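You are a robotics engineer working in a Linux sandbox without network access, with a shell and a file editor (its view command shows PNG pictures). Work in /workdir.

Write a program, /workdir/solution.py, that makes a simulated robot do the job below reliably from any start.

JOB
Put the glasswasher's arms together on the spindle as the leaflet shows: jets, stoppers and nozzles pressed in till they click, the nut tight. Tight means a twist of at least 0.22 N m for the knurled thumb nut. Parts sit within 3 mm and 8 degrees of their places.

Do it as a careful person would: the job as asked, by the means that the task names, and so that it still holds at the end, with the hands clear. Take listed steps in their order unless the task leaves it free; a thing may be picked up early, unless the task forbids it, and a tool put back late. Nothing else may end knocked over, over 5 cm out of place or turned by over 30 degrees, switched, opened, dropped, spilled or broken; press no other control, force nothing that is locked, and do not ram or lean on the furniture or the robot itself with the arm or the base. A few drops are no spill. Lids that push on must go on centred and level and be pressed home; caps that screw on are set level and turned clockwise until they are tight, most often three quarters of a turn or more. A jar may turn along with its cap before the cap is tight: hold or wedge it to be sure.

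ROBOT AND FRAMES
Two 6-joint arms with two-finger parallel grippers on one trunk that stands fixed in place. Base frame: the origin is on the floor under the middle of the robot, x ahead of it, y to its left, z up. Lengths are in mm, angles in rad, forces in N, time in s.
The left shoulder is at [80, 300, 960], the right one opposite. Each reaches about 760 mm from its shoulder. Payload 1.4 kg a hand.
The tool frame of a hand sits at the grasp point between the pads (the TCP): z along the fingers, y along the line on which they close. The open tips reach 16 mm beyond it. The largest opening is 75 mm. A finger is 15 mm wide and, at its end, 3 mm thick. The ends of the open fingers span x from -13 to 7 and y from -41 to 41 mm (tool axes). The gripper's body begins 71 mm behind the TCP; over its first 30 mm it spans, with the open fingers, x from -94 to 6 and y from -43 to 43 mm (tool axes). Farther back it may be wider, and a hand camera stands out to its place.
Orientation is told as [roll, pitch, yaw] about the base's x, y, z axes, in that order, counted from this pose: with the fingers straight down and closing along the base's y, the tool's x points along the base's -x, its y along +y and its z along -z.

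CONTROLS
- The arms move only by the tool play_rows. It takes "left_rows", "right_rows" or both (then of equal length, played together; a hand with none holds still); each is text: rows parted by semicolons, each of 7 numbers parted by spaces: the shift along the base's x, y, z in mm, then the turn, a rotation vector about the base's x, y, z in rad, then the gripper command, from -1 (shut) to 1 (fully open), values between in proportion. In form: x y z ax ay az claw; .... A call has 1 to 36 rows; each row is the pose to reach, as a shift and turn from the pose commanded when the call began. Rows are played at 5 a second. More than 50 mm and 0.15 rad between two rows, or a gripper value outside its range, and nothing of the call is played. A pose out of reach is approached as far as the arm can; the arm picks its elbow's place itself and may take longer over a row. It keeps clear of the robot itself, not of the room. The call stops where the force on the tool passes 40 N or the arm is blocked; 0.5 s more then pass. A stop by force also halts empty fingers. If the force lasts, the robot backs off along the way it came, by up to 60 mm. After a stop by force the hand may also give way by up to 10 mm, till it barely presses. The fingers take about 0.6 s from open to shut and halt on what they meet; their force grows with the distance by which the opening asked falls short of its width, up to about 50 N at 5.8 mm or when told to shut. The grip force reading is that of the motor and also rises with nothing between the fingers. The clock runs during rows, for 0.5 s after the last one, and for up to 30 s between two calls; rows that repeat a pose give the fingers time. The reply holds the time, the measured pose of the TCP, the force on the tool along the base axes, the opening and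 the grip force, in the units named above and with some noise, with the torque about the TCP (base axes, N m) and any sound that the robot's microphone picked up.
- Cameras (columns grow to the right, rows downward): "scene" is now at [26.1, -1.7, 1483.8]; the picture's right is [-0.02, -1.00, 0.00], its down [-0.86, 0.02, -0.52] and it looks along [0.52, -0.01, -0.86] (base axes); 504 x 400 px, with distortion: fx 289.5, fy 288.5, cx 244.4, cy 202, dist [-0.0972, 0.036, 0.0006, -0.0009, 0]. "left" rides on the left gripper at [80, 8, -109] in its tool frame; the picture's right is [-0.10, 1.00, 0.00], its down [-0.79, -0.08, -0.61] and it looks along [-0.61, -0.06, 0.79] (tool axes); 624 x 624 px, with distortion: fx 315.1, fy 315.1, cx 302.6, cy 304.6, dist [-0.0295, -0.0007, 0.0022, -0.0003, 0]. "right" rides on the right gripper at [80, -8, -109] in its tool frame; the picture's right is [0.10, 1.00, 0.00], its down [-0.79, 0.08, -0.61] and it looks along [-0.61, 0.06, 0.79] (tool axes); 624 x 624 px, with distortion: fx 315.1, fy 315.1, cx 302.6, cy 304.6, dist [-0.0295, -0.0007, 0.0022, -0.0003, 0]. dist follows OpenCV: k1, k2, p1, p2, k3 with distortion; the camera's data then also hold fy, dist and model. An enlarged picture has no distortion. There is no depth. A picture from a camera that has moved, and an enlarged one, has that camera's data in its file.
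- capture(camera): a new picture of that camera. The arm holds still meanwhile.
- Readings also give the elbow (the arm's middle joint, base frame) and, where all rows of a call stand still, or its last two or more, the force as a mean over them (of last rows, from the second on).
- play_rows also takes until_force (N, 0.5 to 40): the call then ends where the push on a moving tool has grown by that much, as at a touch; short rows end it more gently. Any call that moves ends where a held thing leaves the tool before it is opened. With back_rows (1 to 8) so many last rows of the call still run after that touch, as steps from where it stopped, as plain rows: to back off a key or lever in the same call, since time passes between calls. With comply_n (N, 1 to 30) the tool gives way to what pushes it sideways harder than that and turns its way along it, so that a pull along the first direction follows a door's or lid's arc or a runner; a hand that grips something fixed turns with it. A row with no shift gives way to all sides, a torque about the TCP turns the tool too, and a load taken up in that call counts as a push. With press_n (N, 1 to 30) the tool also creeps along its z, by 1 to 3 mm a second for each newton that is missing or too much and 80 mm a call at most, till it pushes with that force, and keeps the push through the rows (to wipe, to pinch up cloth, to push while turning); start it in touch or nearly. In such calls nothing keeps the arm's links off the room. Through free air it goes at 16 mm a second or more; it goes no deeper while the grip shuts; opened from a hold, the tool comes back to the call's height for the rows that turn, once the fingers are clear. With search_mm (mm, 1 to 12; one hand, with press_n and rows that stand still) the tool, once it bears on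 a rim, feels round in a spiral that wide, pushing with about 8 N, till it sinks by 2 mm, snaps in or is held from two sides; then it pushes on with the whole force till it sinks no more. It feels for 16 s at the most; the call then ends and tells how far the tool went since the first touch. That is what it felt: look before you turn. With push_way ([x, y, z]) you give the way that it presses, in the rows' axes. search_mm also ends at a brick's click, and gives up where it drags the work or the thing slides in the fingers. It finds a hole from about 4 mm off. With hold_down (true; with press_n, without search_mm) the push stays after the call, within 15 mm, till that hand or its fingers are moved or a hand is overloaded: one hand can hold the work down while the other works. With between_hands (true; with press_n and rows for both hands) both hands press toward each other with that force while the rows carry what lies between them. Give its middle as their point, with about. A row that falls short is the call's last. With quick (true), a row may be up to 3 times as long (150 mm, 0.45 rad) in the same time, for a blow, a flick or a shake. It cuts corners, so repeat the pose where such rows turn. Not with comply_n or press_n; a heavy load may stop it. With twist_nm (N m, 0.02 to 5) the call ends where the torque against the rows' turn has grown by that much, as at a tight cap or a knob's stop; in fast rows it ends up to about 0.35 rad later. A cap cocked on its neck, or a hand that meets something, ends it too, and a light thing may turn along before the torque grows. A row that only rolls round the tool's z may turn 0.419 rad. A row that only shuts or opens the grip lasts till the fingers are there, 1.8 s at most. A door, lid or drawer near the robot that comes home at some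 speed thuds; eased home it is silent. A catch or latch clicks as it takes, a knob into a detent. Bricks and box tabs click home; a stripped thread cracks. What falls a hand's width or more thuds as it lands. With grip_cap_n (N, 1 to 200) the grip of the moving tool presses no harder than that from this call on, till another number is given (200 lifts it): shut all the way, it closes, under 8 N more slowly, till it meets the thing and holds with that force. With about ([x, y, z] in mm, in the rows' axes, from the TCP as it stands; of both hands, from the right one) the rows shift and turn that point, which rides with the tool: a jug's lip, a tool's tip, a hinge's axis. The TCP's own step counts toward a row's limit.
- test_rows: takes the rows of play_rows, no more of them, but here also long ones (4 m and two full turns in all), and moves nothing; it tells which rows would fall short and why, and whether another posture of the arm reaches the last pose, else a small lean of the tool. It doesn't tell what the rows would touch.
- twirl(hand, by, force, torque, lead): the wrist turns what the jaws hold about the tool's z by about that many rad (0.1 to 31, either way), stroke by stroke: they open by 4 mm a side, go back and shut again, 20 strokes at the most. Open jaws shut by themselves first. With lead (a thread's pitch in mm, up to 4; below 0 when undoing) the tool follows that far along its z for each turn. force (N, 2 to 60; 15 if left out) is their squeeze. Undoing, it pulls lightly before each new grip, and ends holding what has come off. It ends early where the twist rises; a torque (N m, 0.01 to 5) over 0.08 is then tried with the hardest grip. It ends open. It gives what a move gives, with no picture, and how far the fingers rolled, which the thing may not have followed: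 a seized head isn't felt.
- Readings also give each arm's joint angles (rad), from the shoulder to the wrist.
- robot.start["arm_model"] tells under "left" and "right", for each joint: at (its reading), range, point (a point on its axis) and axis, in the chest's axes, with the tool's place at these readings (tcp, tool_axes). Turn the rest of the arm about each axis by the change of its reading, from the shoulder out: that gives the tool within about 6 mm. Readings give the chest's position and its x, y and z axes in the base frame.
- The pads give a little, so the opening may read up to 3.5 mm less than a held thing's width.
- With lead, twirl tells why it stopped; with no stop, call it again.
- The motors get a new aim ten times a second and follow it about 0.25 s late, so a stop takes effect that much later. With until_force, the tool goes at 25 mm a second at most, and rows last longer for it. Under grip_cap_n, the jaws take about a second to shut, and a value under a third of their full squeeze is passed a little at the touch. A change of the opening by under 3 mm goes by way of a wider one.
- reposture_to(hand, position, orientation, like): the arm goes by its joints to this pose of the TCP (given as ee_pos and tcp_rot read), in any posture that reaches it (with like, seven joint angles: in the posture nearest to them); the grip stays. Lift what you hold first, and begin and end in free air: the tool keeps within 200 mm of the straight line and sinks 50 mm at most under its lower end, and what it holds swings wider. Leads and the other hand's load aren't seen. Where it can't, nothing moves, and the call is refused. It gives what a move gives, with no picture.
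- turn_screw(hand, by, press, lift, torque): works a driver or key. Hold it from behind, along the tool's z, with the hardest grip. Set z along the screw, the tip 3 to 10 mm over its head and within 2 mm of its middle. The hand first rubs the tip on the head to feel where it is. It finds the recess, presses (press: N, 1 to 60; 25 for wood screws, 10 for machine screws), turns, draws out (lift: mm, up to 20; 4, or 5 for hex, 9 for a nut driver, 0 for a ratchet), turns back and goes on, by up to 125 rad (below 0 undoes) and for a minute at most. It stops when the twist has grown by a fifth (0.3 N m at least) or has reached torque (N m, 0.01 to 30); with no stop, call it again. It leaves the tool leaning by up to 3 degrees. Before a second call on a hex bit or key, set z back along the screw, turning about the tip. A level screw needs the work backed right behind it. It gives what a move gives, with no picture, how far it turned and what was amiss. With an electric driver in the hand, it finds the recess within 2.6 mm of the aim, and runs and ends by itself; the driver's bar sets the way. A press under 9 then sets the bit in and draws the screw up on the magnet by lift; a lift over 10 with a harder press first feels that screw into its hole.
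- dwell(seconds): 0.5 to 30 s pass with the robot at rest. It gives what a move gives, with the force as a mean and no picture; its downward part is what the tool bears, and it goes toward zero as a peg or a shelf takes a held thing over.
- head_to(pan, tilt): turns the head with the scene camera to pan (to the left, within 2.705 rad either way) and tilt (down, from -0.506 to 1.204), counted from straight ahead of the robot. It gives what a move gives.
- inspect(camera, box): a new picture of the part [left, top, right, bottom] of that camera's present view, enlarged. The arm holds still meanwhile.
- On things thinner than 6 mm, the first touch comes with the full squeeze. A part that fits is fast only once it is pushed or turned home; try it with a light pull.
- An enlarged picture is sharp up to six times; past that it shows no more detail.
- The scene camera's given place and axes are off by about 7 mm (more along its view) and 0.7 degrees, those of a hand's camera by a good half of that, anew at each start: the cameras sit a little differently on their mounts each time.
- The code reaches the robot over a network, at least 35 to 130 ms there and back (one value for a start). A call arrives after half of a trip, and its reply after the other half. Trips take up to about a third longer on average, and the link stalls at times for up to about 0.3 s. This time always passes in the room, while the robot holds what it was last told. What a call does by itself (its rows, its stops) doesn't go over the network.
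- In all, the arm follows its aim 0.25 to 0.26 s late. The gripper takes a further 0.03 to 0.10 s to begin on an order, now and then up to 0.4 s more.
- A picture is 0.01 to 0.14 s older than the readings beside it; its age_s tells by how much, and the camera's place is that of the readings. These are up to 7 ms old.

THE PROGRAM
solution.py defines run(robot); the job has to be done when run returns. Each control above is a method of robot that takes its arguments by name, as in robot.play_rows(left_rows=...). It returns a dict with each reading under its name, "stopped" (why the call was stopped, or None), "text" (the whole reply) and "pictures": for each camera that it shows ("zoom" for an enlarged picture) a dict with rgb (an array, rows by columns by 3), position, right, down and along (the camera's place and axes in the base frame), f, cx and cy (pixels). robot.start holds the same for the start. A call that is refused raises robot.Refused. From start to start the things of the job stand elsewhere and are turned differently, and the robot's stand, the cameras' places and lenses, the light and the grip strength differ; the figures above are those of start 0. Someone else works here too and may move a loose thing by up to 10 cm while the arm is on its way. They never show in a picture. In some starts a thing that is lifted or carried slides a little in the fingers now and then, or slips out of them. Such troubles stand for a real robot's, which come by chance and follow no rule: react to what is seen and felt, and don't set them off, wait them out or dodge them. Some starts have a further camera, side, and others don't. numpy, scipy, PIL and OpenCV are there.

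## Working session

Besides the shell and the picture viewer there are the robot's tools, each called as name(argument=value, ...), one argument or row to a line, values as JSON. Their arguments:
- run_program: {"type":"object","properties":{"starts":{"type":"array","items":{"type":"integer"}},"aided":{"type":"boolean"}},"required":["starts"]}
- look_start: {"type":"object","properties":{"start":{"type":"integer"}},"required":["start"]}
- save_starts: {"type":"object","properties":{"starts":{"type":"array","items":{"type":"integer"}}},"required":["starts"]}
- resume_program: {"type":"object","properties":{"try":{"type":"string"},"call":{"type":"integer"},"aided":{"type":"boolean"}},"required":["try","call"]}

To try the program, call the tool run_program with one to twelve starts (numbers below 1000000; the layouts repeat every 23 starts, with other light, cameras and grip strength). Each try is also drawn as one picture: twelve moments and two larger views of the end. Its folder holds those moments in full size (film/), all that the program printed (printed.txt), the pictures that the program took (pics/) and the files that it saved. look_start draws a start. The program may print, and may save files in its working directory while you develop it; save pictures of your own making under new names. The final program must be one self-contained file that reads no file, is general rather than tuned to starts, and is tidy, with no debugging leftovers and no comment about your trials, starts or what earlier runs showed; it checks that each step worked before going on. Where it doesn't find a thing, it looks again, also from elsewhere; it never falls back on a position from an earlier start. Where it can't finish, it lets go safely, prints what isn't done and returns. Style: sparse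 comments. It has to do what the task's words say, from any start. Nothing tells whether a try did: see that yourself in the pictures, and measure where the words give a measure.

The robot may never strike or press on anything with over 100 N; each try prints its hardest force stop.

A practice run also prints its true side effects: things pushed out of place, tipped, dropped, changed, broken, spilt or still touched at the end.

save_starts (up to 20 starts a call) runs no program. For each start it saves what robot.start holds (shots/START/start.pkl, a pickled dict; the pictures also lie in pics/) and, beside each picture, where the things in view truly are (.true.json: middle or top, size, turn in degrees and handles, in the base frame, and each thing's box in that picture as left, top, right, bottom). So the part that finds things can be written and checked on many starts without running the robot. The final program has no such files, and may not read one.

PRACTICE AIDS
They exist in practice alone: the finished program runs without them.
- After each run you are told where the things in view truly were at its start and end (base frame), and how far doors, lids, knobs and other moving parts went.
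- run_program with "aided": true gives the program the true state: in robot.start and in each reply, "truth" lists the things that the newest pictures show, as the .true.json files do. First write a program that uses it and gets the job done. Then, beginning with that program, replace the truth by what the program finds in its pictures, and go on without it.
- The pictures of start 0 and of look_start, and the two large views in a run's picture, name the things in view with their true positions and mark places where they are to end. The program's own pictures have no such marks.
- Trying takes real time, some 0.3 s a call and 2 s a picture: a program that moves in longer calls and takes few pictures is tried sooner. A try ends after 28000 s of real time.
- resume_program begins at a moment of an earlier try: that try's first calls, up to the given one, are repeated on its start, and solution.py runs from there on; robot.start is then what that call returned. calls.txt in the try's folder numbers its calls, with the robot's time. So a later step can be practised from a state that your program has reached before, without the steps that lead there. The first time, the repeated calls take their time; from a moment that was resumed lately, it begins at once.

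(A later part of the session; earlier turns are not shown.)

run_program(
  starts=[0,1,2,3,4,5],
)

```text
start 0: the program ran to its end; ended at 110 s after 56 calls; force stops 0; side effects: none; picture: runs/020_start0/film.png
truly, at the start (base frame, mm): plastic wash arm middle [500.0, 148.0, 753.0], turned 8.0 degrees; spacer sleeve middle [442.0, 440.0, 755.0], turned -74.0 degrees; steel rinse arm middle [630.0, 358.0, 751.0], turned 77.0 degrees; bearing bush middle [511.0, 372.0, 746.0], turned -94.0 degrees; bearing bush middle [513.0, 267.0, 746.0], turned 79.0 degrees; knurled thumb nut middle [637.0, -158.0, 749.0], turned -1.0 degrees; yellow wash jet middle [621.0, -502.0, 751.0], turned -176.0 degrees; blue wash jet middle [364.0, -14.0, 751.0], turned -28.0 degrees; blue wash jet middle [359.0, -335.0, 751.0], turned 13.0 degrees; blue wash jet middle [500.0, -256.0, 751.0], turned -88.0 degrees; blue wash jet middle [386.0, -474.0, 751.0], turned 69.0 degrees; yellow wash jet middle [639.0, -398.0, 751.0], turned -26.0 degrees; end stopper middle [456.0, -219.0, 749.0], turned 151.0 degrees; end stopper middle [482.0, -534.0, 749.0], turned 93.0 degrees; red rinse nozzle middle [381.0, -75.0, 751.0], turned -131.0 degrees; red rinse nozzle middle [340.0, -251.0, 751.0], turned -149.0 degrees
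truly, at the end (base frame, mm): plastic wash arm middle [500.0, 148.0, 753.0], turned 8.0 degrees; spacer sleeve middle [442.0, 440.0, 755.0], turned -74.0 degrees; steel rinse arm middle [630.0, 358.0, 751.0], turned 77.0 degrees; bearing bush middle [511.0, 372.0, 746.0], turned -94.0 degrees; bearing bush middle [513.0, 267.0, 746.0], turned 79.0 degrees; knurled thumb nut middle [637.0, -158.0, 749.0], turned -1.0 degrees; yellow wash jet middle [621.0, -502.0, 751.0], turned -176.0 degrees; blue wash jet middle [364.0, -14.0, 751.0], turned -28.0 degrees; blue wash jet middle [359.0, -335.0, 751.0], turned 13.0 degrees; blue wash jet middle [500.0, -256.0, 751.0], turned -88.0 degrees; blue wash jet middle [386.0, -474.0, 751.0], turned 69.0 degrees; yellow wash jet middle [639.0, -398.0, 751.0], turned -26.0 degrees; end stopper middle [456.0, -219.0, 749.0], turned 151.0 degrees; end stopper middle [482.0, -534.0, 749.0], turned 93.0 degrees; red rinse nozzle middle [381.0, -75.0, 751.0], turned -131.0 degrees; red rinse nozzle middle [340.0, -251.0, 751.0], turned -149.0 degrees

start 1: the program ran to its end; ended at 109 s after 56 calls; force stops 0; side effects: none; picture: runs/020_start1/film.png
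truly, at the start (base frame, mm): plastic wash arm middle [528.0, 250.0, 753.0], turned -20.0 degrees; spacer sleeve middle [439.0, 446.0, 755.0], turned -108.0 degrees; steel rinse arm middle [499.0, 371.0, 751.0], turned -1.0 degrees; bearing bush middle [554.0, 532.0, 746.0], turned 179.0 degrees; bearing bush middle [553.0, 441.0, 746.0], turned -78.0 degrees; knurled thumb nut middle [390.0, 49.0, 749.0], turned 100.0 degrees; yellow wash jet middle [587.0, -124.0, 751.0], turned 111.0 degrees; blue wash jet middle [544.0, 0.0, 756.0], turned -17.0 degrees; blue wash jet middle [470.0, -385.0, 751.0], turned 32.0 degrees; blue wash jet middle [394.0, -104.0, 751.0], turned 54.0 degrees; blue wash jet middle [602.0, -378.0, 751.0], turned 165.0 degrees; yellow wash jet middle [644.0, -412.0, 751.0], turned -87.0 degrees; end stopper middle [422.0, -298.0, 749.0], turned 22.0 degrees; end stopper middle [630.0, -173.0, 749.0], turned 125.0 degrees; red rinse nozzle middle [509.0, 90.0, 751.0], turned 160.0 degrees; red rinse nozzle middle [622.0, -57.0, 751.0], turned 51.0 degrees
truly, at the end (base frame, mm): plastic wash arm middle [528.0, 250.0, 753.0], turned -20.0 degrees; spacer sleeve middle [439.0, 446.0, 755.0], turned -108.0 degrees; steel rinse arm middle [499.0, 371.0, 751.0], turned -1.0 degrees; bearing bush middle [554.0, 532.0, 746.0], turned 179.0 degrees; bearing bush middle [553.0, 441.0, 746.0], turned -78.0 degrees; knurled thumb nut middle [390.0, 49.0, 749.0], turned 100.0 degrees; yellow wash jet middle [587.0, -124.0, 751.0], turned 111.0 degrees; blue wash jet middle [544.0, 0.0, 756.0], turned -17.0 degrees; blue wash jet middle [470.0, -385.0, 751.0], turned 32.0 degrees; blue wash jet middle [394.0, -104.0, 751.0], turned 54.0 degrees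; blue wash jet middle [602.0, -378.0, 751.0], turned 165.0 degrees; yellow wash jet middle [644.0, -412.0, 751.0], turned -87.0 degrees; end stopper middle [422.0, -298.0, 749.0], turned 22.0 degrees; end stopper middle [630.0, -173.0, 749.0], turned 125.0 degrees; red rinse nozzle middle [509.0, 90.0, 751.0], turned 160.0 degrees; red rinse nozzle middle [622.0, -57.0, 751.0], turned 51.0 degrees

start 2: the program ran to its end; ended at 111 s after 56 calls; force stops 0; side effects: none; picture: runs/020_start2/film.png
truly, at the start (base frame, mm): plastic wash arm middle [521.0, 443.0, 753.0], turned 0.0 degrees; spacer sleeve middle [682.0, 84.0, 755.0], turned -121.0 degrees; steel rinse arm middle [507.0, 206.0, 751.0], turned -44.0 degrees; bearing bush middle [433.0, 368.0, 746.0], turned -80.0 degrees; bearing bush middle [347.0, 111.0, 746.0], turned 153.0 degrees; knurled thumb nut middle [396.0, 35.0, 749.0], turned 88.0 degrees; yellow wash jet middle [415.0, -395.0, 751.0], turned 150.0 degrees; blue wash jet middle [374.0, -303.0, 751.0], turned 167.0 degrees; blue wash jet middle [474.0, -45.0, 756.0], turned 147.0 degrees; blue wash jet middle [535.0, -221.0, 751.0], turned -59.0 degrees; blue wash jet middle [320.0, -184.0, 751.0], turned -109.0 degrees; yellow wash jet middle [596.0, 27.0, 751.0], turned 53.0 degrees; end stopper middle [638.0, -507.0, 749.0], turned -39.0 degrees; end stopper middle [615.0, -209.0, 749.0], turned -54.0 degrees; red rinse nozzle middle [493.0, 35.0, 751.0], turned 151.0 degrees; red rinse nozzle middle [345.0, -86.0, 751.0], turned 66.0 degrees
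truly, at the end (base frame, mm): plastic wash arm middle [521.0, 443.0, 753.0], turned 0.0 degrees; spacer sleeve middle [682.0, 84.0, 755.0], turned -121.0 degrees; steel rinse arm middle [507.0, 206.0, 751.0], turned -44.0 degrees; bearing bush middle [433.0, 368.0, 746.0], turned -80.0 degrees; bearing bush middle [347.0, 111.0, 746.0], turned 153.0 degrees; knurled thumb nut middle [396.0, 35.0, 749.0], turned 88.0 degrees; yellow wash jet middle [415.0, -395.0, 751.0], turned 150.0 degrees; blue wash jet middle [374.0, -303.0, 751.0], turned 167.0 degrees; blue wash jet middle [474.0, -45.0, 756.0], turned 147.0 degrees; blue wash jet middle [320.0, -184.0, 751.0], turned -109.0 degrees; yellow wash jet middle [596.0, 27.0, 751.0], turned 53.0 degrees; end stopper middle [638.0, -507.0, 749.0], turned -39.0 degrees; end stopper middle [615.0, -209.0, 749.0], turned -54.0 degrees; red rinse nozzle middle [493.0, 35.0, 751.0], turned 151.0 degrees; red rinse nozzle middle [345.0, -86.0, 751.0], turned 66.0 degrees; red rinse nozzle middle [647.0, -459.0, 751.0], turned -101.0 degrees

start 3: the program ran to its end; ended at 114 s after 56 calls; force stops 0; side effects: none; picture: runs/020_start3/film.png
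truly, at the start (base frame, mm): plastic wash arm middle [555.0, 251.0, 753.0], turned 1.0 degrees; spacer sleeve middle [414.0, 367.0, 755.0], turned -168.0 degrees; steel rinse arm middle [587.0, 337.0, 751.0], turned 6.0 degrees; bearing bush middle [494.0, 176.0, 746.0], turned 94.0 degrees; bearing bush middle [608.0, 417.0, 746.0], turned -32.0 degrees; knurled thumb nut middle [427.0, 133.0, 749.0], turned 167.0 degrees; yellow wash jet middle [375.0, -77.0, 751.0], turned 88.0 degrees; blue wash jet middle [587.0, -84.0, 756.0], turned 103.0 degrees; blue wash jet middle [405.0, -11.0, 751.0], turned -65.0 degrees; blue wash jet middle [669.0, -376.0, 751.0], turned 100.0 degrees; blue wash jet middle [578.0, -450.0, 751.0], turned 176.0 degrees; yellow wash jet middle [421.0, -307.0, 751.0], turned -162.0 degrees; end stopper middle [464.0, -234.0, 749.0], turned -154.0 degrees; end stopper middle [509.0, -475.0, 749.0], turned -137.0 degrees; red rinse nozzle middle [439.0, -437.0, 751.0], turned -74.0 degrees; red rinse nozzle middle [486.0, -42.0, 751.0], turned 30.0 degrees
truly, at the end (base frame, mm): plastic wash arm middle [555.0, 251.0, 753.0], turned 1.0 degrees; spacer sleeve middle [414.0, 367.0, 755.0], turned -168.0 degrees; steel rinse arm middle [587.0, 337.0, 751.0], turned 6.0 degrees; bearing bush middle [494.0, 176.0, 746.0], turned 94.0 degrees; bearing bush middle [608.0, 417.0, 746.0], turned -32.0 degrees; knurled thumb nut middle [427.0, 133.0, 749.0], turned 167.0 degrees; yellow wash jet middle [375.0, -77.0, 751.0], turned 88.0 degrees; blue wash jet middle [587.0, -84.0, 756.0], turned 103.0 degrees; blue wash jet middle [405.0, -11.0, 751.0], turned -65.0 degrees; blue wash jet middle [669.0, -376.0, 751.0], turned 100.0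 degrees; blue wash jet middle [578.0, -450.0, 751.0], turned 176.0 degrees; yellow wash jet middle [421.0, -307.0, 751.0], turned -162.0 degrees; end stopper middle [464.0, -234.0, 749.0], turned -154.0 degrees; end stopper middle [509.0, -475.0, 749.0], turned -137.0 degrees; red rinse nozzle middle [439.0, -437.0, 751.0], turned -74.0 degrees; red rinse nozzle middle [486.0, -42.0, 751.0], turned 30.0 degrees

start 4: the program ran to its end; ended at 108 s after 56 calls; force stops 0; side effects: none; picture: runs/020_start4/film.png
truly, at the start (base frame, mm): plastic wash arm middle [557.0, 188.0, 753.0], turned -2.0 degrees; spacer sleeve middle [350.0, -22.0, 755.0], turned 22.0 degrees; steel rinse arm middle [708.0, 376.0, 751.0], turned -107.0 degrees; bearing bush middle [363.0, 86.0, 746.0], turned 94.0 degrees; bearing bush middle [537.0, 417.0, 746.0], turned 139.0 degrees; knurled thumb nut middle [384.0, -280.0, 749.0], turned 133.0 degrees; yellow wash jet middle [462.0, -197.0, 751.0], turned 27.0 degrees; blue wash jet middle [348.0, -229.0, 751.0], turned 142.0 degrees; blue wash jet middle [529.0, -169.0, 756.0], turned 175.0 degrees; blue wash jet middle [476.0, -528.0, 751.0], turned -59.0 degrees; yellow wash jet middle [633.0, -241.0, 751.0], turned 104.0 degrees; end stopper middle [516.0, -502.0, 749.0], turned 176.0 degrees; end stopper middle [612.0, -509.0, 749.0], turned -166.0 degrees; red rinse nozzle middle [413.0, -65.0, 751.0], turned -133.0 degrees; red rinse nozzle middle [673.0, -406.0, 751.0], turned -169.0 degrees; red rinse nozzle middle [362.0, -193.0, 751.0], turned 154.0 degrees
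truly, at the end (base frame, mm): plastic wash arm middle [557.0, 188.0, 753.0], turned -2.0 degrees; spacer sleeve middle [350.0, -22.0, 755.0], turned 22.0 degrees; steel rinse arm middle [708.0, 376.0, 751.0], turned -107.0 degrees; bearing bush middle [363.0, 86.0, 746.0], turned 94.0 degrees; bearing bush middle [537.0, 417.0, 746.0], turned 139.0 degrees; knurled thumb nut middle [384.0, -280.0, 749.0], turned 133.0 degrees; yellow wash jet middle [462.0, -197.0, 751.0], turned 27.0 degrees; blue wash jet middle [611.0, 2.0, 751.0], turned -28.0 degrees; blue wash jet middle [348.0, -229.0, 751.0], turned 142.0 degrees; blue wash jet middle [529.0, -169.0, 756.0], turned 175.0 degrees; blue wash jet middle [476.0, -528.0, 751.0], turned -59.0 degrees; end stopper middle [516.0, -502.0, 749.0], turned 176.0 degrees; end stopper middle [612.0, -509.0, 749.0], turned -166.0 degrees; red rinse nozzle middle [413.0, -65.0, 751.0], turned -133.0 degrees; red rinse nozzle middle [673.0, -406.0, 751.0], turned -169.0 degrees; red rinse nozzle middle [362.0, -193.0, 751.0], turned 154.0 degrees

start 5: the program ran to its end; ended at 108 s after 56 calls; force stops 0; side effects: none; picture: runs/020_start5/film.png
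truly, at the start (base frame, mm): plastic wash arm middle [589.0, 39.0, 753.0], turned -166.0 degrees; spacer sleeve middle [642.0, 196.0, 755.0], turned 6.0 degrees; steel rinse arm middle [441.0, 142.0, 751.0], turned 179.0 degrees; bearing bush middle [377.0, 229.0, 746.0], turned -87.0 degrees; bearing bush middle [412.0, 289.0, 746.0], turned 91.0 degrees; knurled thumb nut middle [644.0, -308.0, 749.0], turned 69.0 degrees; yellow wash jet middle [600.0, -525.0, 751.0], turned -90.0 degrees; blue wash jet middle [369.0, -144.0, 751.0], turned -50.0 degrees; blue wash jet middle [479.0, -241.0, 753.0], turned 135.0 degrees; blue wash jet middle [541.0, -672.0, 751.0], turned -51.0 degrees; blue wash jet middle [603.0, -576.0, 751.0], turned -6.0 degrees; yellow wash jet middle [282.0, -316.0, 751.0], turned 115.0 degrees; end stopper middle [553.0, -282.0, 749.0], turned 163.0 degrees; end stopper middle [431.0, -279.0, 749.0], turned -60.0 degrees; red rinse nozzle middle [599.0, -441.0, 751.0], turned -180.0 degrees; red rinse nozzle middle [420.0, -675.0, 751.0], turned -124.0 degrees
truly, at the end (base frame, mm): plastic wash arm middle [589.0, 39.0, 753.0], turned -166.0 degrees; spacer sleeve middle [642.0, 196.0, 755.0], turned 6.0 degrees; steel rinse arm middle [441.0, 142.0, 751.0], turned 179.0 degrees; bearing bush middle [377.0, 229.0, 746.0], turned -87.0 degrees; bearing bush middle [412.0, 289.0, 746.0], turned 91.0 degrees; knurled thumb nut middle [644.0, -308.0, 749.0], turned 69.0 degrees; yellow wash jet middle [600.0, -525.0, 751.0], turned -90.0 degrees; blue wash jet middle [369.0, -144.0, 751.0], turned -50.0 degrees; blue wash jet middle [479.0, -241.0, 753.0], turned 135.0 degrees; blue wash jet middle [541.0, -672.0, 751.0], turned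 -51.0 degrees; blue wash jet middle [603.0, -576.0, 751.0], turned -6.0 degrees; yellow wash jet middle [282.0, -316.0, 751.0], turned 115.0 degrees; end stopper middle [553.0, -282.0, 749.0], turned 163.0 degrees; end stopper middle [431.0, -279.0, 749.0], turned -60.0 degrees; red rinse nozzle middle [599.0, -441.0, 751.0], turned -180.0 degrees; red rinse nozzle middle [420.0, -675.0, 751.0], turned -124.0 degrees
```

```bash
cd /workdir; for s in 0 1 2 3 4 5; do echo "== $s"; grep -E "fingers|levell|lacking|reply|REFUSED|stand|leaflet" runs/020_start$s/log.txt | cut -c1-130; grep found runs/020_start$s/log.txt | awk '{ if ($NF<0.6 || $(NF-1)!~/tilt0\./) print }' | grep -v leaflet| cut -c1-110; done
```

```text
== 0
[1 c1]   reply play_rows {"left joints allow a turn about the tool's z of": [1.396, -2.793]}
[2 c1]   reply play_rows {"right joints allow a turn about the tool's z of": [1.745, -2.618]}
[3 c1]   reply play_rows {"right joints allow a turn about the tool's z of": [2.269, -1.92]}
[5 c1]   reply play_rows {"right joints allow a turn about the tool's z of": [2.443, -1.745]}
[7 c1]   reply play_rows {"right joints allow a turn about the tool's z of": [1.92, -2.269]}
[9 c1]   reply play_rows {"right joints allow a turn about the tool's z of": [0.524, -0.873]}
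[11 c1]   reply play_rows {"right joints allow a turn about the tool's z of": [2.269, -1.92]}
[13 c1]   reply play_rows {"right joints allow a turn about the tool's z of": [2.269, -1.92]}
[15 c1]   reply play_rows {"right joints allow a turn about the tool's z of": [3.84, -0.349]}
[17 c2]   reply play_rows {"right joints allow a turn about the tool's z of": [3.665, -0.524]}
[19 c2]   reply play_rows {"right joints allow a turn about the tool's z of": [0.698, -3.491]}
[21 c2]   reply play_rows {"right joints allow a turn about the tool's z of": [2.269, -1.92]}
[23 c2]   reply play_rows {"right joints allow a turn about the tool's z of": [2.967, -1.222]}
[25 c2]   reply play_rows {"right joints allow a turn about the tool's z of": [1.047, -2.967]}
[27 c2]   reply play_rows {"right joints allow a turn about the tool's z of": [1.745, -2.443]}
[29 c2]   reply play_rows {"right joints allow a turn about the tool's z of": [2.793, -1.396]}
[30 c2]   reply play_rows {"left joints allow a turn about the tool's z of": [1.396, -2.793]}
[31 c2]   reply play_rows {"left joints allow a turn about the tool's z of": [2.094, -2.269]}
[33 c2]   reply play_rows {"left joints allow a turn about the tool's z of": [1.745, -2.443]}
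[35 c2]   reply play_rows {"left joints allow a turn about the tool's z of": [2.269, -1.92]}
[37 c3]   reply play_rows {"left joints allow a turn about the tool's z of": [0.873, -0.524]}
[39 c3]   reply play_rows {"left joints allow a turn about the tool's z of": [1.92, -2.269]}
[41 c3]   reply play_rows {"left joints allow a turn about the tool's z of": [1.92, -2.269]}
[43 c3]   reply play_rows {"left joints allow a turn about the tool's z of": [0.349, -3.84]}
[45 c3]   reply play_rows {"left joints allow a turn about the tool's z of": [0.524, -3.665]}
[47 c3]   reply play_rows {"left joints allow a turn about the tool's z of": [3.491, -0.698]}
[49 c3]   reply play_rows {"left joints allow a turn about the tool's z of": [1.92, -2.269]}
[51 c3]   reply play_rows {"left joints allow a turn about the tool's z of": [1.222, -2.967]}
[53 c3]   reply play_rows {"left joints allow a turn about the tool's z of": [3.142, -1.047]}
[55 c3]   reply play_rows {"left joints allow a turn about the tool's z of": [2.443, -1.745]}
[56 c15] fingers right 13 0.92 [-0.98  0.03 -0.6  -0.    0.    0.  ]
[56 c16] fingers left 13 0.86 [-1.18 -1.27 -1.61 -0.    0.    0.  ]
[56 c49] levelling [ 0.   -0.   -0.79] [-0.03 -0.11  0.  ]
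[56 c51] found stand@[543.8 -45.1 739.9] yaw0.3 tilt0.1 0.71
[56 c52] found leaflet@[698.  -63.7 740.9] yaw-1.6 tilt29.9 0.63
[56 c62] lacking []
== 1
[1 c1]   reply play_rows {"left joints allow a turn about the tool's z of": [1.396, -2.793]}
[2 c1]   reply play_rows {"right joints allow a turn about the tool's z of": [2.793, -1.396]}
[3 c1]   reply play_rows {"right joints allow a turn about the tool's z of": [2.269, -2.094]}
[5 c1]   reply play_rows {"right joints allow a turn about the tool's z of": [2.443, -1.745]}
[7 c1]   reply play_rows {"right joints allow a turn about the tool's z of": [1.92, -2.269]}
[9 c1]   reply play_rows {"right joints allow a turn about the tool's z of": [0.524, -0.873]}
[11 c1]   reply play_rows {"right joints allow a turn about the tool's z of": [2.269, -1.92]}
[13 c1]   reply play_rows {"right joints allow a turn about the tool's z of": [2.269, -1.92]}
[15 c1]   reply play_rows {"right joints allow a turn about the tool's z of": [3.84, -0.349]}
[17 c2]   reply play_rows {"right joints allow a turn about the tool's z of": [3.665, -0.524]}
[19 c2]   reply play_rows {"right joints allow a turn about the tool's z of": [0.698, -3.491]}
[21 c2]   reply play_rows {"right joints allow a turn about the tool's z of": [2.269, -1.92]}
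[23 c2]   reply play_rows {"right joints allow a turn about the tool's z of": [2.967, -1.222]}
[25 c2]   reply play_rows {"right joints allow a turn about the tool's z of": [1.047, -3.142]}
[27 c2]   reply play_rows {"right joints allow a turn about the tool's z of": [1.745, -2.443]}
[29 c2]   reply play_rows {"right joints allow a turn about the tool's z of": [2.793, -1.396]}
[30 c2]   reply play_rows {"left joints allow a turn about the tool's z of": [1.396, -2.793]}
[31 c2]   reply play_rows {"left joints allow a turn about the tool's z of": [2.094, -2.269]}
[33 c2]   reply play_rows {"left joints allow a turn about the tool's z of": [1.745, -2.443]}
[35 c2]   reply play_rows {"left joints allow a turn about the tool's z of": [2.269, -1.92]}
[37 c3]   reply play_rows {"left joints allow a turn about the tool's z of": [0.873, -0.524]}
[39 c3]   reply play_rows {"left joints allow a turn about the tool's z of": [1.92, -2.269]}
[41 c3]   reply play_rows {"left joints allow a turn about the tool's z of": [1.92, -2.269]}
[43 c3]   reply play_rows {"left joints allow a turn about the tool's z of": [0.349, -3.84]}
[45 c3]   reply play_rows {"left joints allow a turn about the tool's z of": [0.524, -3.665]}
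[47 c3]   reply play_rows {"left joints allow a turn about the tool's z of": [3.491, -0.698]}
[49 c3]   reply play_rows {"left joints allow a turn about the tool's z of": [1.92, -2.269]}
[51 c3]   reply play_rows {"left joints allow a turn about the tool's z of": [1.222, -2.967]}
[53 c3]   reply play_rows {"left joints allow a turn about the tool's z of": [3.142, -1.047]}
[55 c3]   reply play_rows {"left joints allow a turn about the tool's z of": [2.443, -1.745]}
[56 c14] fingers right 13 0.94 [-1.3  -0.73  0.6  -0.    0.    0.  ]
[56 c14] fingers left 13 0.96 [-2.32  0.29 -2.23 -0.    0.    0.  ]
[56 c52] levelling [ 0.    0.   -0.16] [ 0.06 -0.08  0.  ]
[56 c54] found stand@[546.   47.4 739.7] yaw0.1 tilt0.0 0.70
[56 c55] found leaflet@[768.  136.7 739.5] yaw-12.2 tilt30.1 0.60
[56 c70] lacking []
== 2
[1 c1]   reply play_rows {"left joints allow a turn about the tool's z of": [1.396, -2.793]}
[2 c1]   reply play_rows {"right joints allow a turn about the tool's z of": [1.571, -2.618]}
[3 c1]   reply play_rows {"right joints allow a turn about the tool's z of": [2.269, -1.92]}
[5 c1]   reply play_rows {"right joints allow a turn about the tool's z of": [2.443, -1.745]}
[7 c2]   reply play_rows {"right joints allow a turn about the tool's z of": [1.92, -2.269]}
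[9 c2]   reply play_rows {"right joints allow a turn about the tool's z of": [0.524, -0.873]}
[11 c2]   reply play_rows {"right joints allow a turn about the tool's z of": [2.269, -1.92]}
[13 c2]   reply play_rows {"right joints allow a turn about the tool's z of": [2.269, -1.92]}
[15 c2]   reply play_rows {"right joints allow a turn about the tool's z of": [3.84, -0.349]}
[17 c2]   reply play_rows {"right joints allow a turn about the tool's z of": [3.84, -0.524]}
[19 c2]   reply play_rows {"right joints allow a turn about the tool's z of": [0.698, -3.491]}
[21 c2]   reply play_rows {"right joints allow a turn about the tool's z of": [2.269, -1.92]}
[23 c2]   reply play_rows {"right joints allow a turn about the tool's z of": [2.967, -1.222]}
[25 c2]   reply play_rows {"right joints allow a turn about the tool's z of": [1.047, -2.967]}
[27 c2]   reply play_rows {"right joints allow a turn about the tool's z of": [1.92, -2.443]}
[29 c3]   reply play_rows {"right joints allow a turn about the tool's z of": [2.793, -1.396]}
[30 c3]   reply play_rows {"left joints allow a turn about the tool's z of": [1.396, -2.793]}
[31 c3]   reply play_rows {"left joints allow a turn about the tool's z of": [2.094, -2.269]}
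[33 c3]   reply play_rows {"left joints allow a turn about the tool's z of": [1.745, -2.443]}
[35 c3]   reply play_rows {"left joints allow a turn about the tool's z of": [2.269, -1.92]}
[37 c3]   reply play_rows {"left joints allow a turn about the tool's z of": [0.873, -0.524]}
[39 c3]   reply play_rows {"left joints allow a turn about the tool's z of": [1.92, -2.269]}
[41 c3]   reply play_rows {"left joints allow a turn about the tool's z of": [1.92, -2.269]}
[43 c3]   reply play_rows {"left joints allow a turn about the tool's z of": [0.349, -3.84]}
[45 c3]   reply play_rows {"left joints allow a turn about the tool's z of": [0.524, -3.84]}
[47 c3]   reply play_rows {"left joints allow a turn about the tool's z of": [3.491, -0.698]}
[49 c4]   reply play_rows {"left joints allow a turn about the tool's z of": [1.92, -2.269]}
[51 c4]   reply play_rows {"left joints allow a turn about the tool's z of": [1.222, -2.967]}
[53 c4]   reply play_rows {"left joints allow a turn about the tool's z of": [2.967, -1.047]}
[55 c4]   reply play_rows {"left joints allow a turn about the tool's z of": [2.443, -1.745]}
[56 c14] fingers right 13 0.89 [-0.56  0.54 -1.93 -0.    0.    0.  ]
[56 c14] fingers left 13 0.80 [-1.74 -1.46 -2.38 -0.    0.    0.  ]
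[56 c55] levelling [ 0.02  0.   -2.04] [ 0.08 -0.4   0.  ]
[56 c57] found stand@[545.2 -55.7 740.1] yaw-0.3 tilt0.1 0.70
[56 c57] found leaflet@[783.7  -0.4 740.3] yaw-11.0 tilt30.3 0.46
[56 c73] lacking []
== 3
[1 c1]   reply play_rows {"left joints allow a turn about the tool's z of": [1.396, -2.793]}
[2 c1]   reply play_rows {"right joints allow a turn about the tool's z of": [2.793, -1.571]}
[3 c1]   reply play_rows {"right joints allow a turn about the tool's z of": [2.269, -2.094]}
[5 c1]   reply play_rows {"right joints allow a turn about the tool's z of": [2.443, -1.745]}
[7 c2]   reply play_rows {"right joints allow a turn about the tool's z of": [1.92, -2.269]}
[9 c2]   reply play_rows {"right joints allow a turn about the tool's z of": [0.524, -0.873]}
[11 c2]   reply play_rows {"right joints allow a turn about the tool's z of": [2.269, -1.92]}
[13 c2]   reply play_rows {"right joints allow a turn about the tool's z of": [2.269, -1.92]}
[15 c2]   reply play_rows {"right joints allow a turn about the tool's z of": [3.84, -0.349]}
[17 c2]   reply play_rows {"right joints allow a turn about the tool's z of": [3.84, -0.524]}
[19 c2]   reply play_rows {"right joints allow a turn about the tool's z of": [0.698, -3.491]}
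[21 c2]   reply play_rows {"right joints allow a turn about the tool's z of": [2.269, -1.92]}
[23 c2]   reply play_rows {"right joints allow a turn about the tool's z of": [2.967, -1.222]}
[25 c2]   reply play_rows {"right joints allow a turn about the tool's z of": [1.047, -2.967]}
[27 c2]   reply play_rows {"right joints allow a turn about the tool's z of": [1.745, -2.443]}
[29 c3]   reply play_rows {"right joints allow a turn about the tool's z of": [2.793, -1.396]}
[30 c3]   reply play_rows {"left joints allow a turn about the tool's z of": [1.396, -2.793]}
[31 c3]   reply play_rows {"left joints allow a turn about the tool's z of": [2.094, -2.269]}
[33 c3]   reply play_rows {"left joints allow a turn about the tool's z of": [1.745, -2.443]}
[35 c3]   reply play_rows {"left joints allow a turn about the tool's z of": [2.269, -1.92]}
[37 c3]   reply play_rows {"left joints allow a turn about the tool's z of": [0.873, -0.524]}
[39 c3]   reply play_rows {"left joints allow a turn about the tool's z of": [1.92, -2.269]}
[41 c3]   reply play_rows {"left joints allow a turn about the tool's z of": [1.92, -2.269]}
[43 c3]   reply play_rows {"left joints allow a turn about the tool's z of": [0.349, -3.84]}
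[45 c3]   reply play_rows {"left joints allow a turn about the tool's z of": [0.524, -3.84]}
[47 c3]   reply play_rows {"left joints allow a turn about the tool's z of": [3.491, -0.698]}
[49 c4]   reply play_rows {"left joints allow a turn about the tool's z of": [1.92, -2.269]}
[51 c4]   reply play_rows {"left joints allow a turn about the tool's z of": [1.222, -2.967]}
[53 c4]   reply play_rows {"left joints allow a turn about the tool's z of": [2.967, -1.047]}
[55 c4]   reply play_rows {"left joints allow a turn about the tool's z of": [2.443, -1.745]}
[56 c15] fingers right 13 0.90 [-1.12 -0.29 -2.08 -0.    0.    0.  ]
[56 c15] fingers left 13 0.93 [-1.55  0.15 -1.83 -0.    0.    0.  ]
[56 c52] levelling [ 0.   -0.   -0.48] [-0.03 -0.17  0.  ]
[56 c53] found stand@[588.7   4.4 740.9] yaw0.2 tilt0.6 0.74
[56 c54] found leaflet@[788.5  73.7 740.7] yaw8.6 tilt30.1 0.62
[56 c66] lacking []
== 4
[1 c1]   reply play_rows {"left joints allow a turn about the tool's z of": [1.396, -2.793]}
[2 c1]   reply play_rows {"right joints allow a turn about the tool's z of": [1.571, -2.618]}
[3 c1]   reply play_rows {"right joints allow a turn about the tool's z of": [2.269, -1.92]}
[5 c2]   reply play_rows {"right joints allow a turn about the tool's z of": [2.443, -1.745]}
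[7 c2]   reply play_rows {"right joints allow a turn about the tool's z of": [1.92, -2.269]}
[9 c2]   reply play_rows {"right joints allow a turn about the tool's z of": [0.524, -0.873]}
[11 c2]   reply play_rows {"right joints allow a turn about the tool's z of": [2.269, -1.92]}
[13 c2]   reply play_rows {"right joints allow a turn about the tool's z of": [2.269, -1.92]}
[15 c2]   reply play_rows {"right joints allow a turn about the tool's z of": [3.84, -0.349]}
[17 c2]   reply play_rows {"right joints allow a turn about the tool's z of": [3.665, -0.524]}
[19 c2]   reply play_rows {"right joints allow a turn about the tool's z of": [0.698, -3.491]}
[21 c2]   reply play_rows {"right joints allow a turn about the tool's z of": [2.269, -1.92]}
[23 c2]   reply play_rows {"right joints allow a turn about the tool's z of": [2.967, -1.222]}
[25 c3]   reply play_rows {"right joints allow a turn about the tool's z of": [1.047, -2.967]}
[27 c3]   reply play_rows {"right joints allow a turn about the tool's z of": [1.745, -2.443]}
[29 c3]   reply play_rows {"right joints allow a turn about the tool's z of": [2.793, -1.396]}
[30 c3]   reply play_rows {"left joints allow a turn about the tool's z of": [1.396, -2.793]}
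[31 c3]   reply play_rows {"left joints allow a turn about the tool's z of": [2.094, -2.269]}
[33 c3]   reply play_rows {"left joints allow a turn about the tool's z of": [1.745, -2.443]}
[35 c3]   reply play_rows {"left joints allow a turn about the tool's z of": [2.269, -1.92]}
[37 c3]   reply play_rows {"left joints allow a turn about the tool's z of": [0.873, -0.524]}
[39 c3]   reply play_rows {"left joints allow a turn about the tool's z of": [1.92, -2.269]}
[41 c3]   reply play_rows {"left joints allow a turn about the tool's z of": [1.92, -2.269]}
[43 c3]   reply play_rows {"left joints allow a turn about the tool's z of": [0.349, -3.84]}
[45 c3]   reply play_rows {"left joints allow a turn about the tool's z of": [0.524, -3.665]}
[47 c4]   reply play_rows {"left joints allow a turn about the tool's z of": [3.491, -0.698]}
[49 c4]   reply play_rows {"left joints allow a turn about the tool's z of": [1.92, -2.269]}
[51 c4]   reply play_rows {"left joints allow a turn about the tool's z of": [1.222, -2.967]}
[53 c4]   reply play_rows {"left joints allow a turn about the tool's z of": [2.967, -1.047]}
[55 c4]   reply play_rows {"left joints allow a turn about the tool's z of": [2.443, -1.745]}
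[56 c15] fingers right 13 0.93 [-2.2   1.49 -3.39  0.    0.   -0.  ]
[56 c15] fingers left 13 0.89 [-1.27  1.08 -3.86  0.    0.   -0.  ]
[56 c54] levelling [ 0.01  0.   -3.93] [ 0.02 -0.13  0.  ]
[56 c56] found stand@[538.9 -48.  739.9] yaw-0.2 tilt0.1 0.71
[56 c57] found leaflet@[ 768.6 -105.8  740.9] yaw0.4 tilt30.5 0.62
[56 c71] lacking ['blue jet']
[56 c65] found nozzle@[ 560.6 -533.3  746.6] yaw170.9 tilt89.9 0.75
== 5
[1 c1]   reply play_rows {"left joints allow a turn about the tool's z of": [1.396, -2.793]}
[2 c1]   reply play_rows {"right joints allow a turn about the tool's z of": [2.967, -1.222]}
[3 c1]   reply play_rows {"right joints allow a turn about the tool's z of": [2.269, -2.094]}
[5 c1]   reply play_rows {"right joints allow a turn about the tool's z of": [2.443, -1.745]}
[7 c2]   reply play_rows {"right joints allow a turn about the tool's z of": [1.92, -2.269]}
[9 c2]   reply play_rows {"right joints allow a turn about the tool's z of": [0.524, -0.873]}
[11 c2]   reply play_rows {"right joints allow a turn about the tool's z of": [2.269, -1.92]}
[13 c2]   reply play_rows {"right joints allow a turn about the tool's z of": [2.269, -1.92]}
[15 c2]   reply play_rows {"right joints allow a turn about the tool's z of": [3.84, -0.349]}
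[17 c2]   reply play_rows {"right joints allow a turn about the tool's z of": [3.665, -0.524]}
[19 c2]   reply play_rows {"right joints allow a turn about the tool's z of": [0.698, -3.491]}
[21 c2]   reply play_rows {"right joints allow a turn about the tool's z of": [2.269, -1.92]}
[23 c2]   reply play_rows {"right joints allow a turn about the tool's z of": [2.967, -1.222]}
[25 c2]   reply play_rows {"right joints allow a turn about the tool's z of": [1.047, -2.967]}
[27 c3]   reply play_rows {"right joints allow a turn about the tool's z of": [1.745, -2.443]}
[29 c3]   reply play_rows {"right joints allow a turn about the tool's z of": [2.793, -1.396]}
[30 c3]   reply play_rows {"left joints allow a turn about the tool's z of": [1.396, -2.793]}
[31 c3]   reply play_rows {"left joints allow a turn about the tool's z of": [2.094, -2.269]}
[33 c3]   reply play_rows {"left joints allow a turn about the tool's z of": [1.745, -2.443]}
[35 c3]   reply play_rows {"left joints allow a turn about the tool's z of": [2.269, -1.92]}
[37 c3]   reply play_rows {"left joints allow a turn about the tool's z of": [0.873, -0.524]}
[39 c3]   reply play_rows {"left joints allow a turn about the tool's z of": [1.92, -2.269]}
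[41 c3]   reply play_rows {"left joints allow a turn about the tool's z of": [1.92, -2.269]}
[43 c3]   reply play_rows {"left joints allow a turn about the tool's z of": [0.349, -3.84]}
[45 c3]   reply play_rows {"left joints allow a turn about the tool's z of": [0.524, -3.84]}
[47 c4]   reply play_rows {"left joints allow a turn about the tool's z of": [3.491, -0.698]}
[49 c4]   reply play_rows {"left joints allow a turn about the tool's z of": [1.92, -2.269]}
[51 c4]   reply play_rows {"left joints allow a turn about the tool's z of": [1.222, -2.967]}
[53 c4]   reply play_rows {"left joints allow a turn about the tool's z of": [2.967, -1.047]}
[55 c4]   reply play_rows {"left joints allow a turn about the tool's z of": [2.443, -1.745]}
[56 c14] fingers right 13 0.84 [ 0.12  0.84 -1.99  0.    0.   -0.  ]
[56 c14] fingers left 13 0.92 [ 1.17  0.33 -1.98  0.    0.   -0.  ]
[56 c53] levelling [-0.01  0.01 -2.1 ] [0.14 0.29 0.  ]
[56 c55] found stand@[ 492.9 -202.2  739.8] yaw-0.1 tilt0.0 0.74
[56 c55] found leaflet@[ 720.4 -317.8  741. ] yaw10.1 tilt30.4 0.64
[56 c68] lacking []
[56 c61] found blue jet@[ 484.1 -236.   752.5] yaw100.0 tilt90.2 0.67
```

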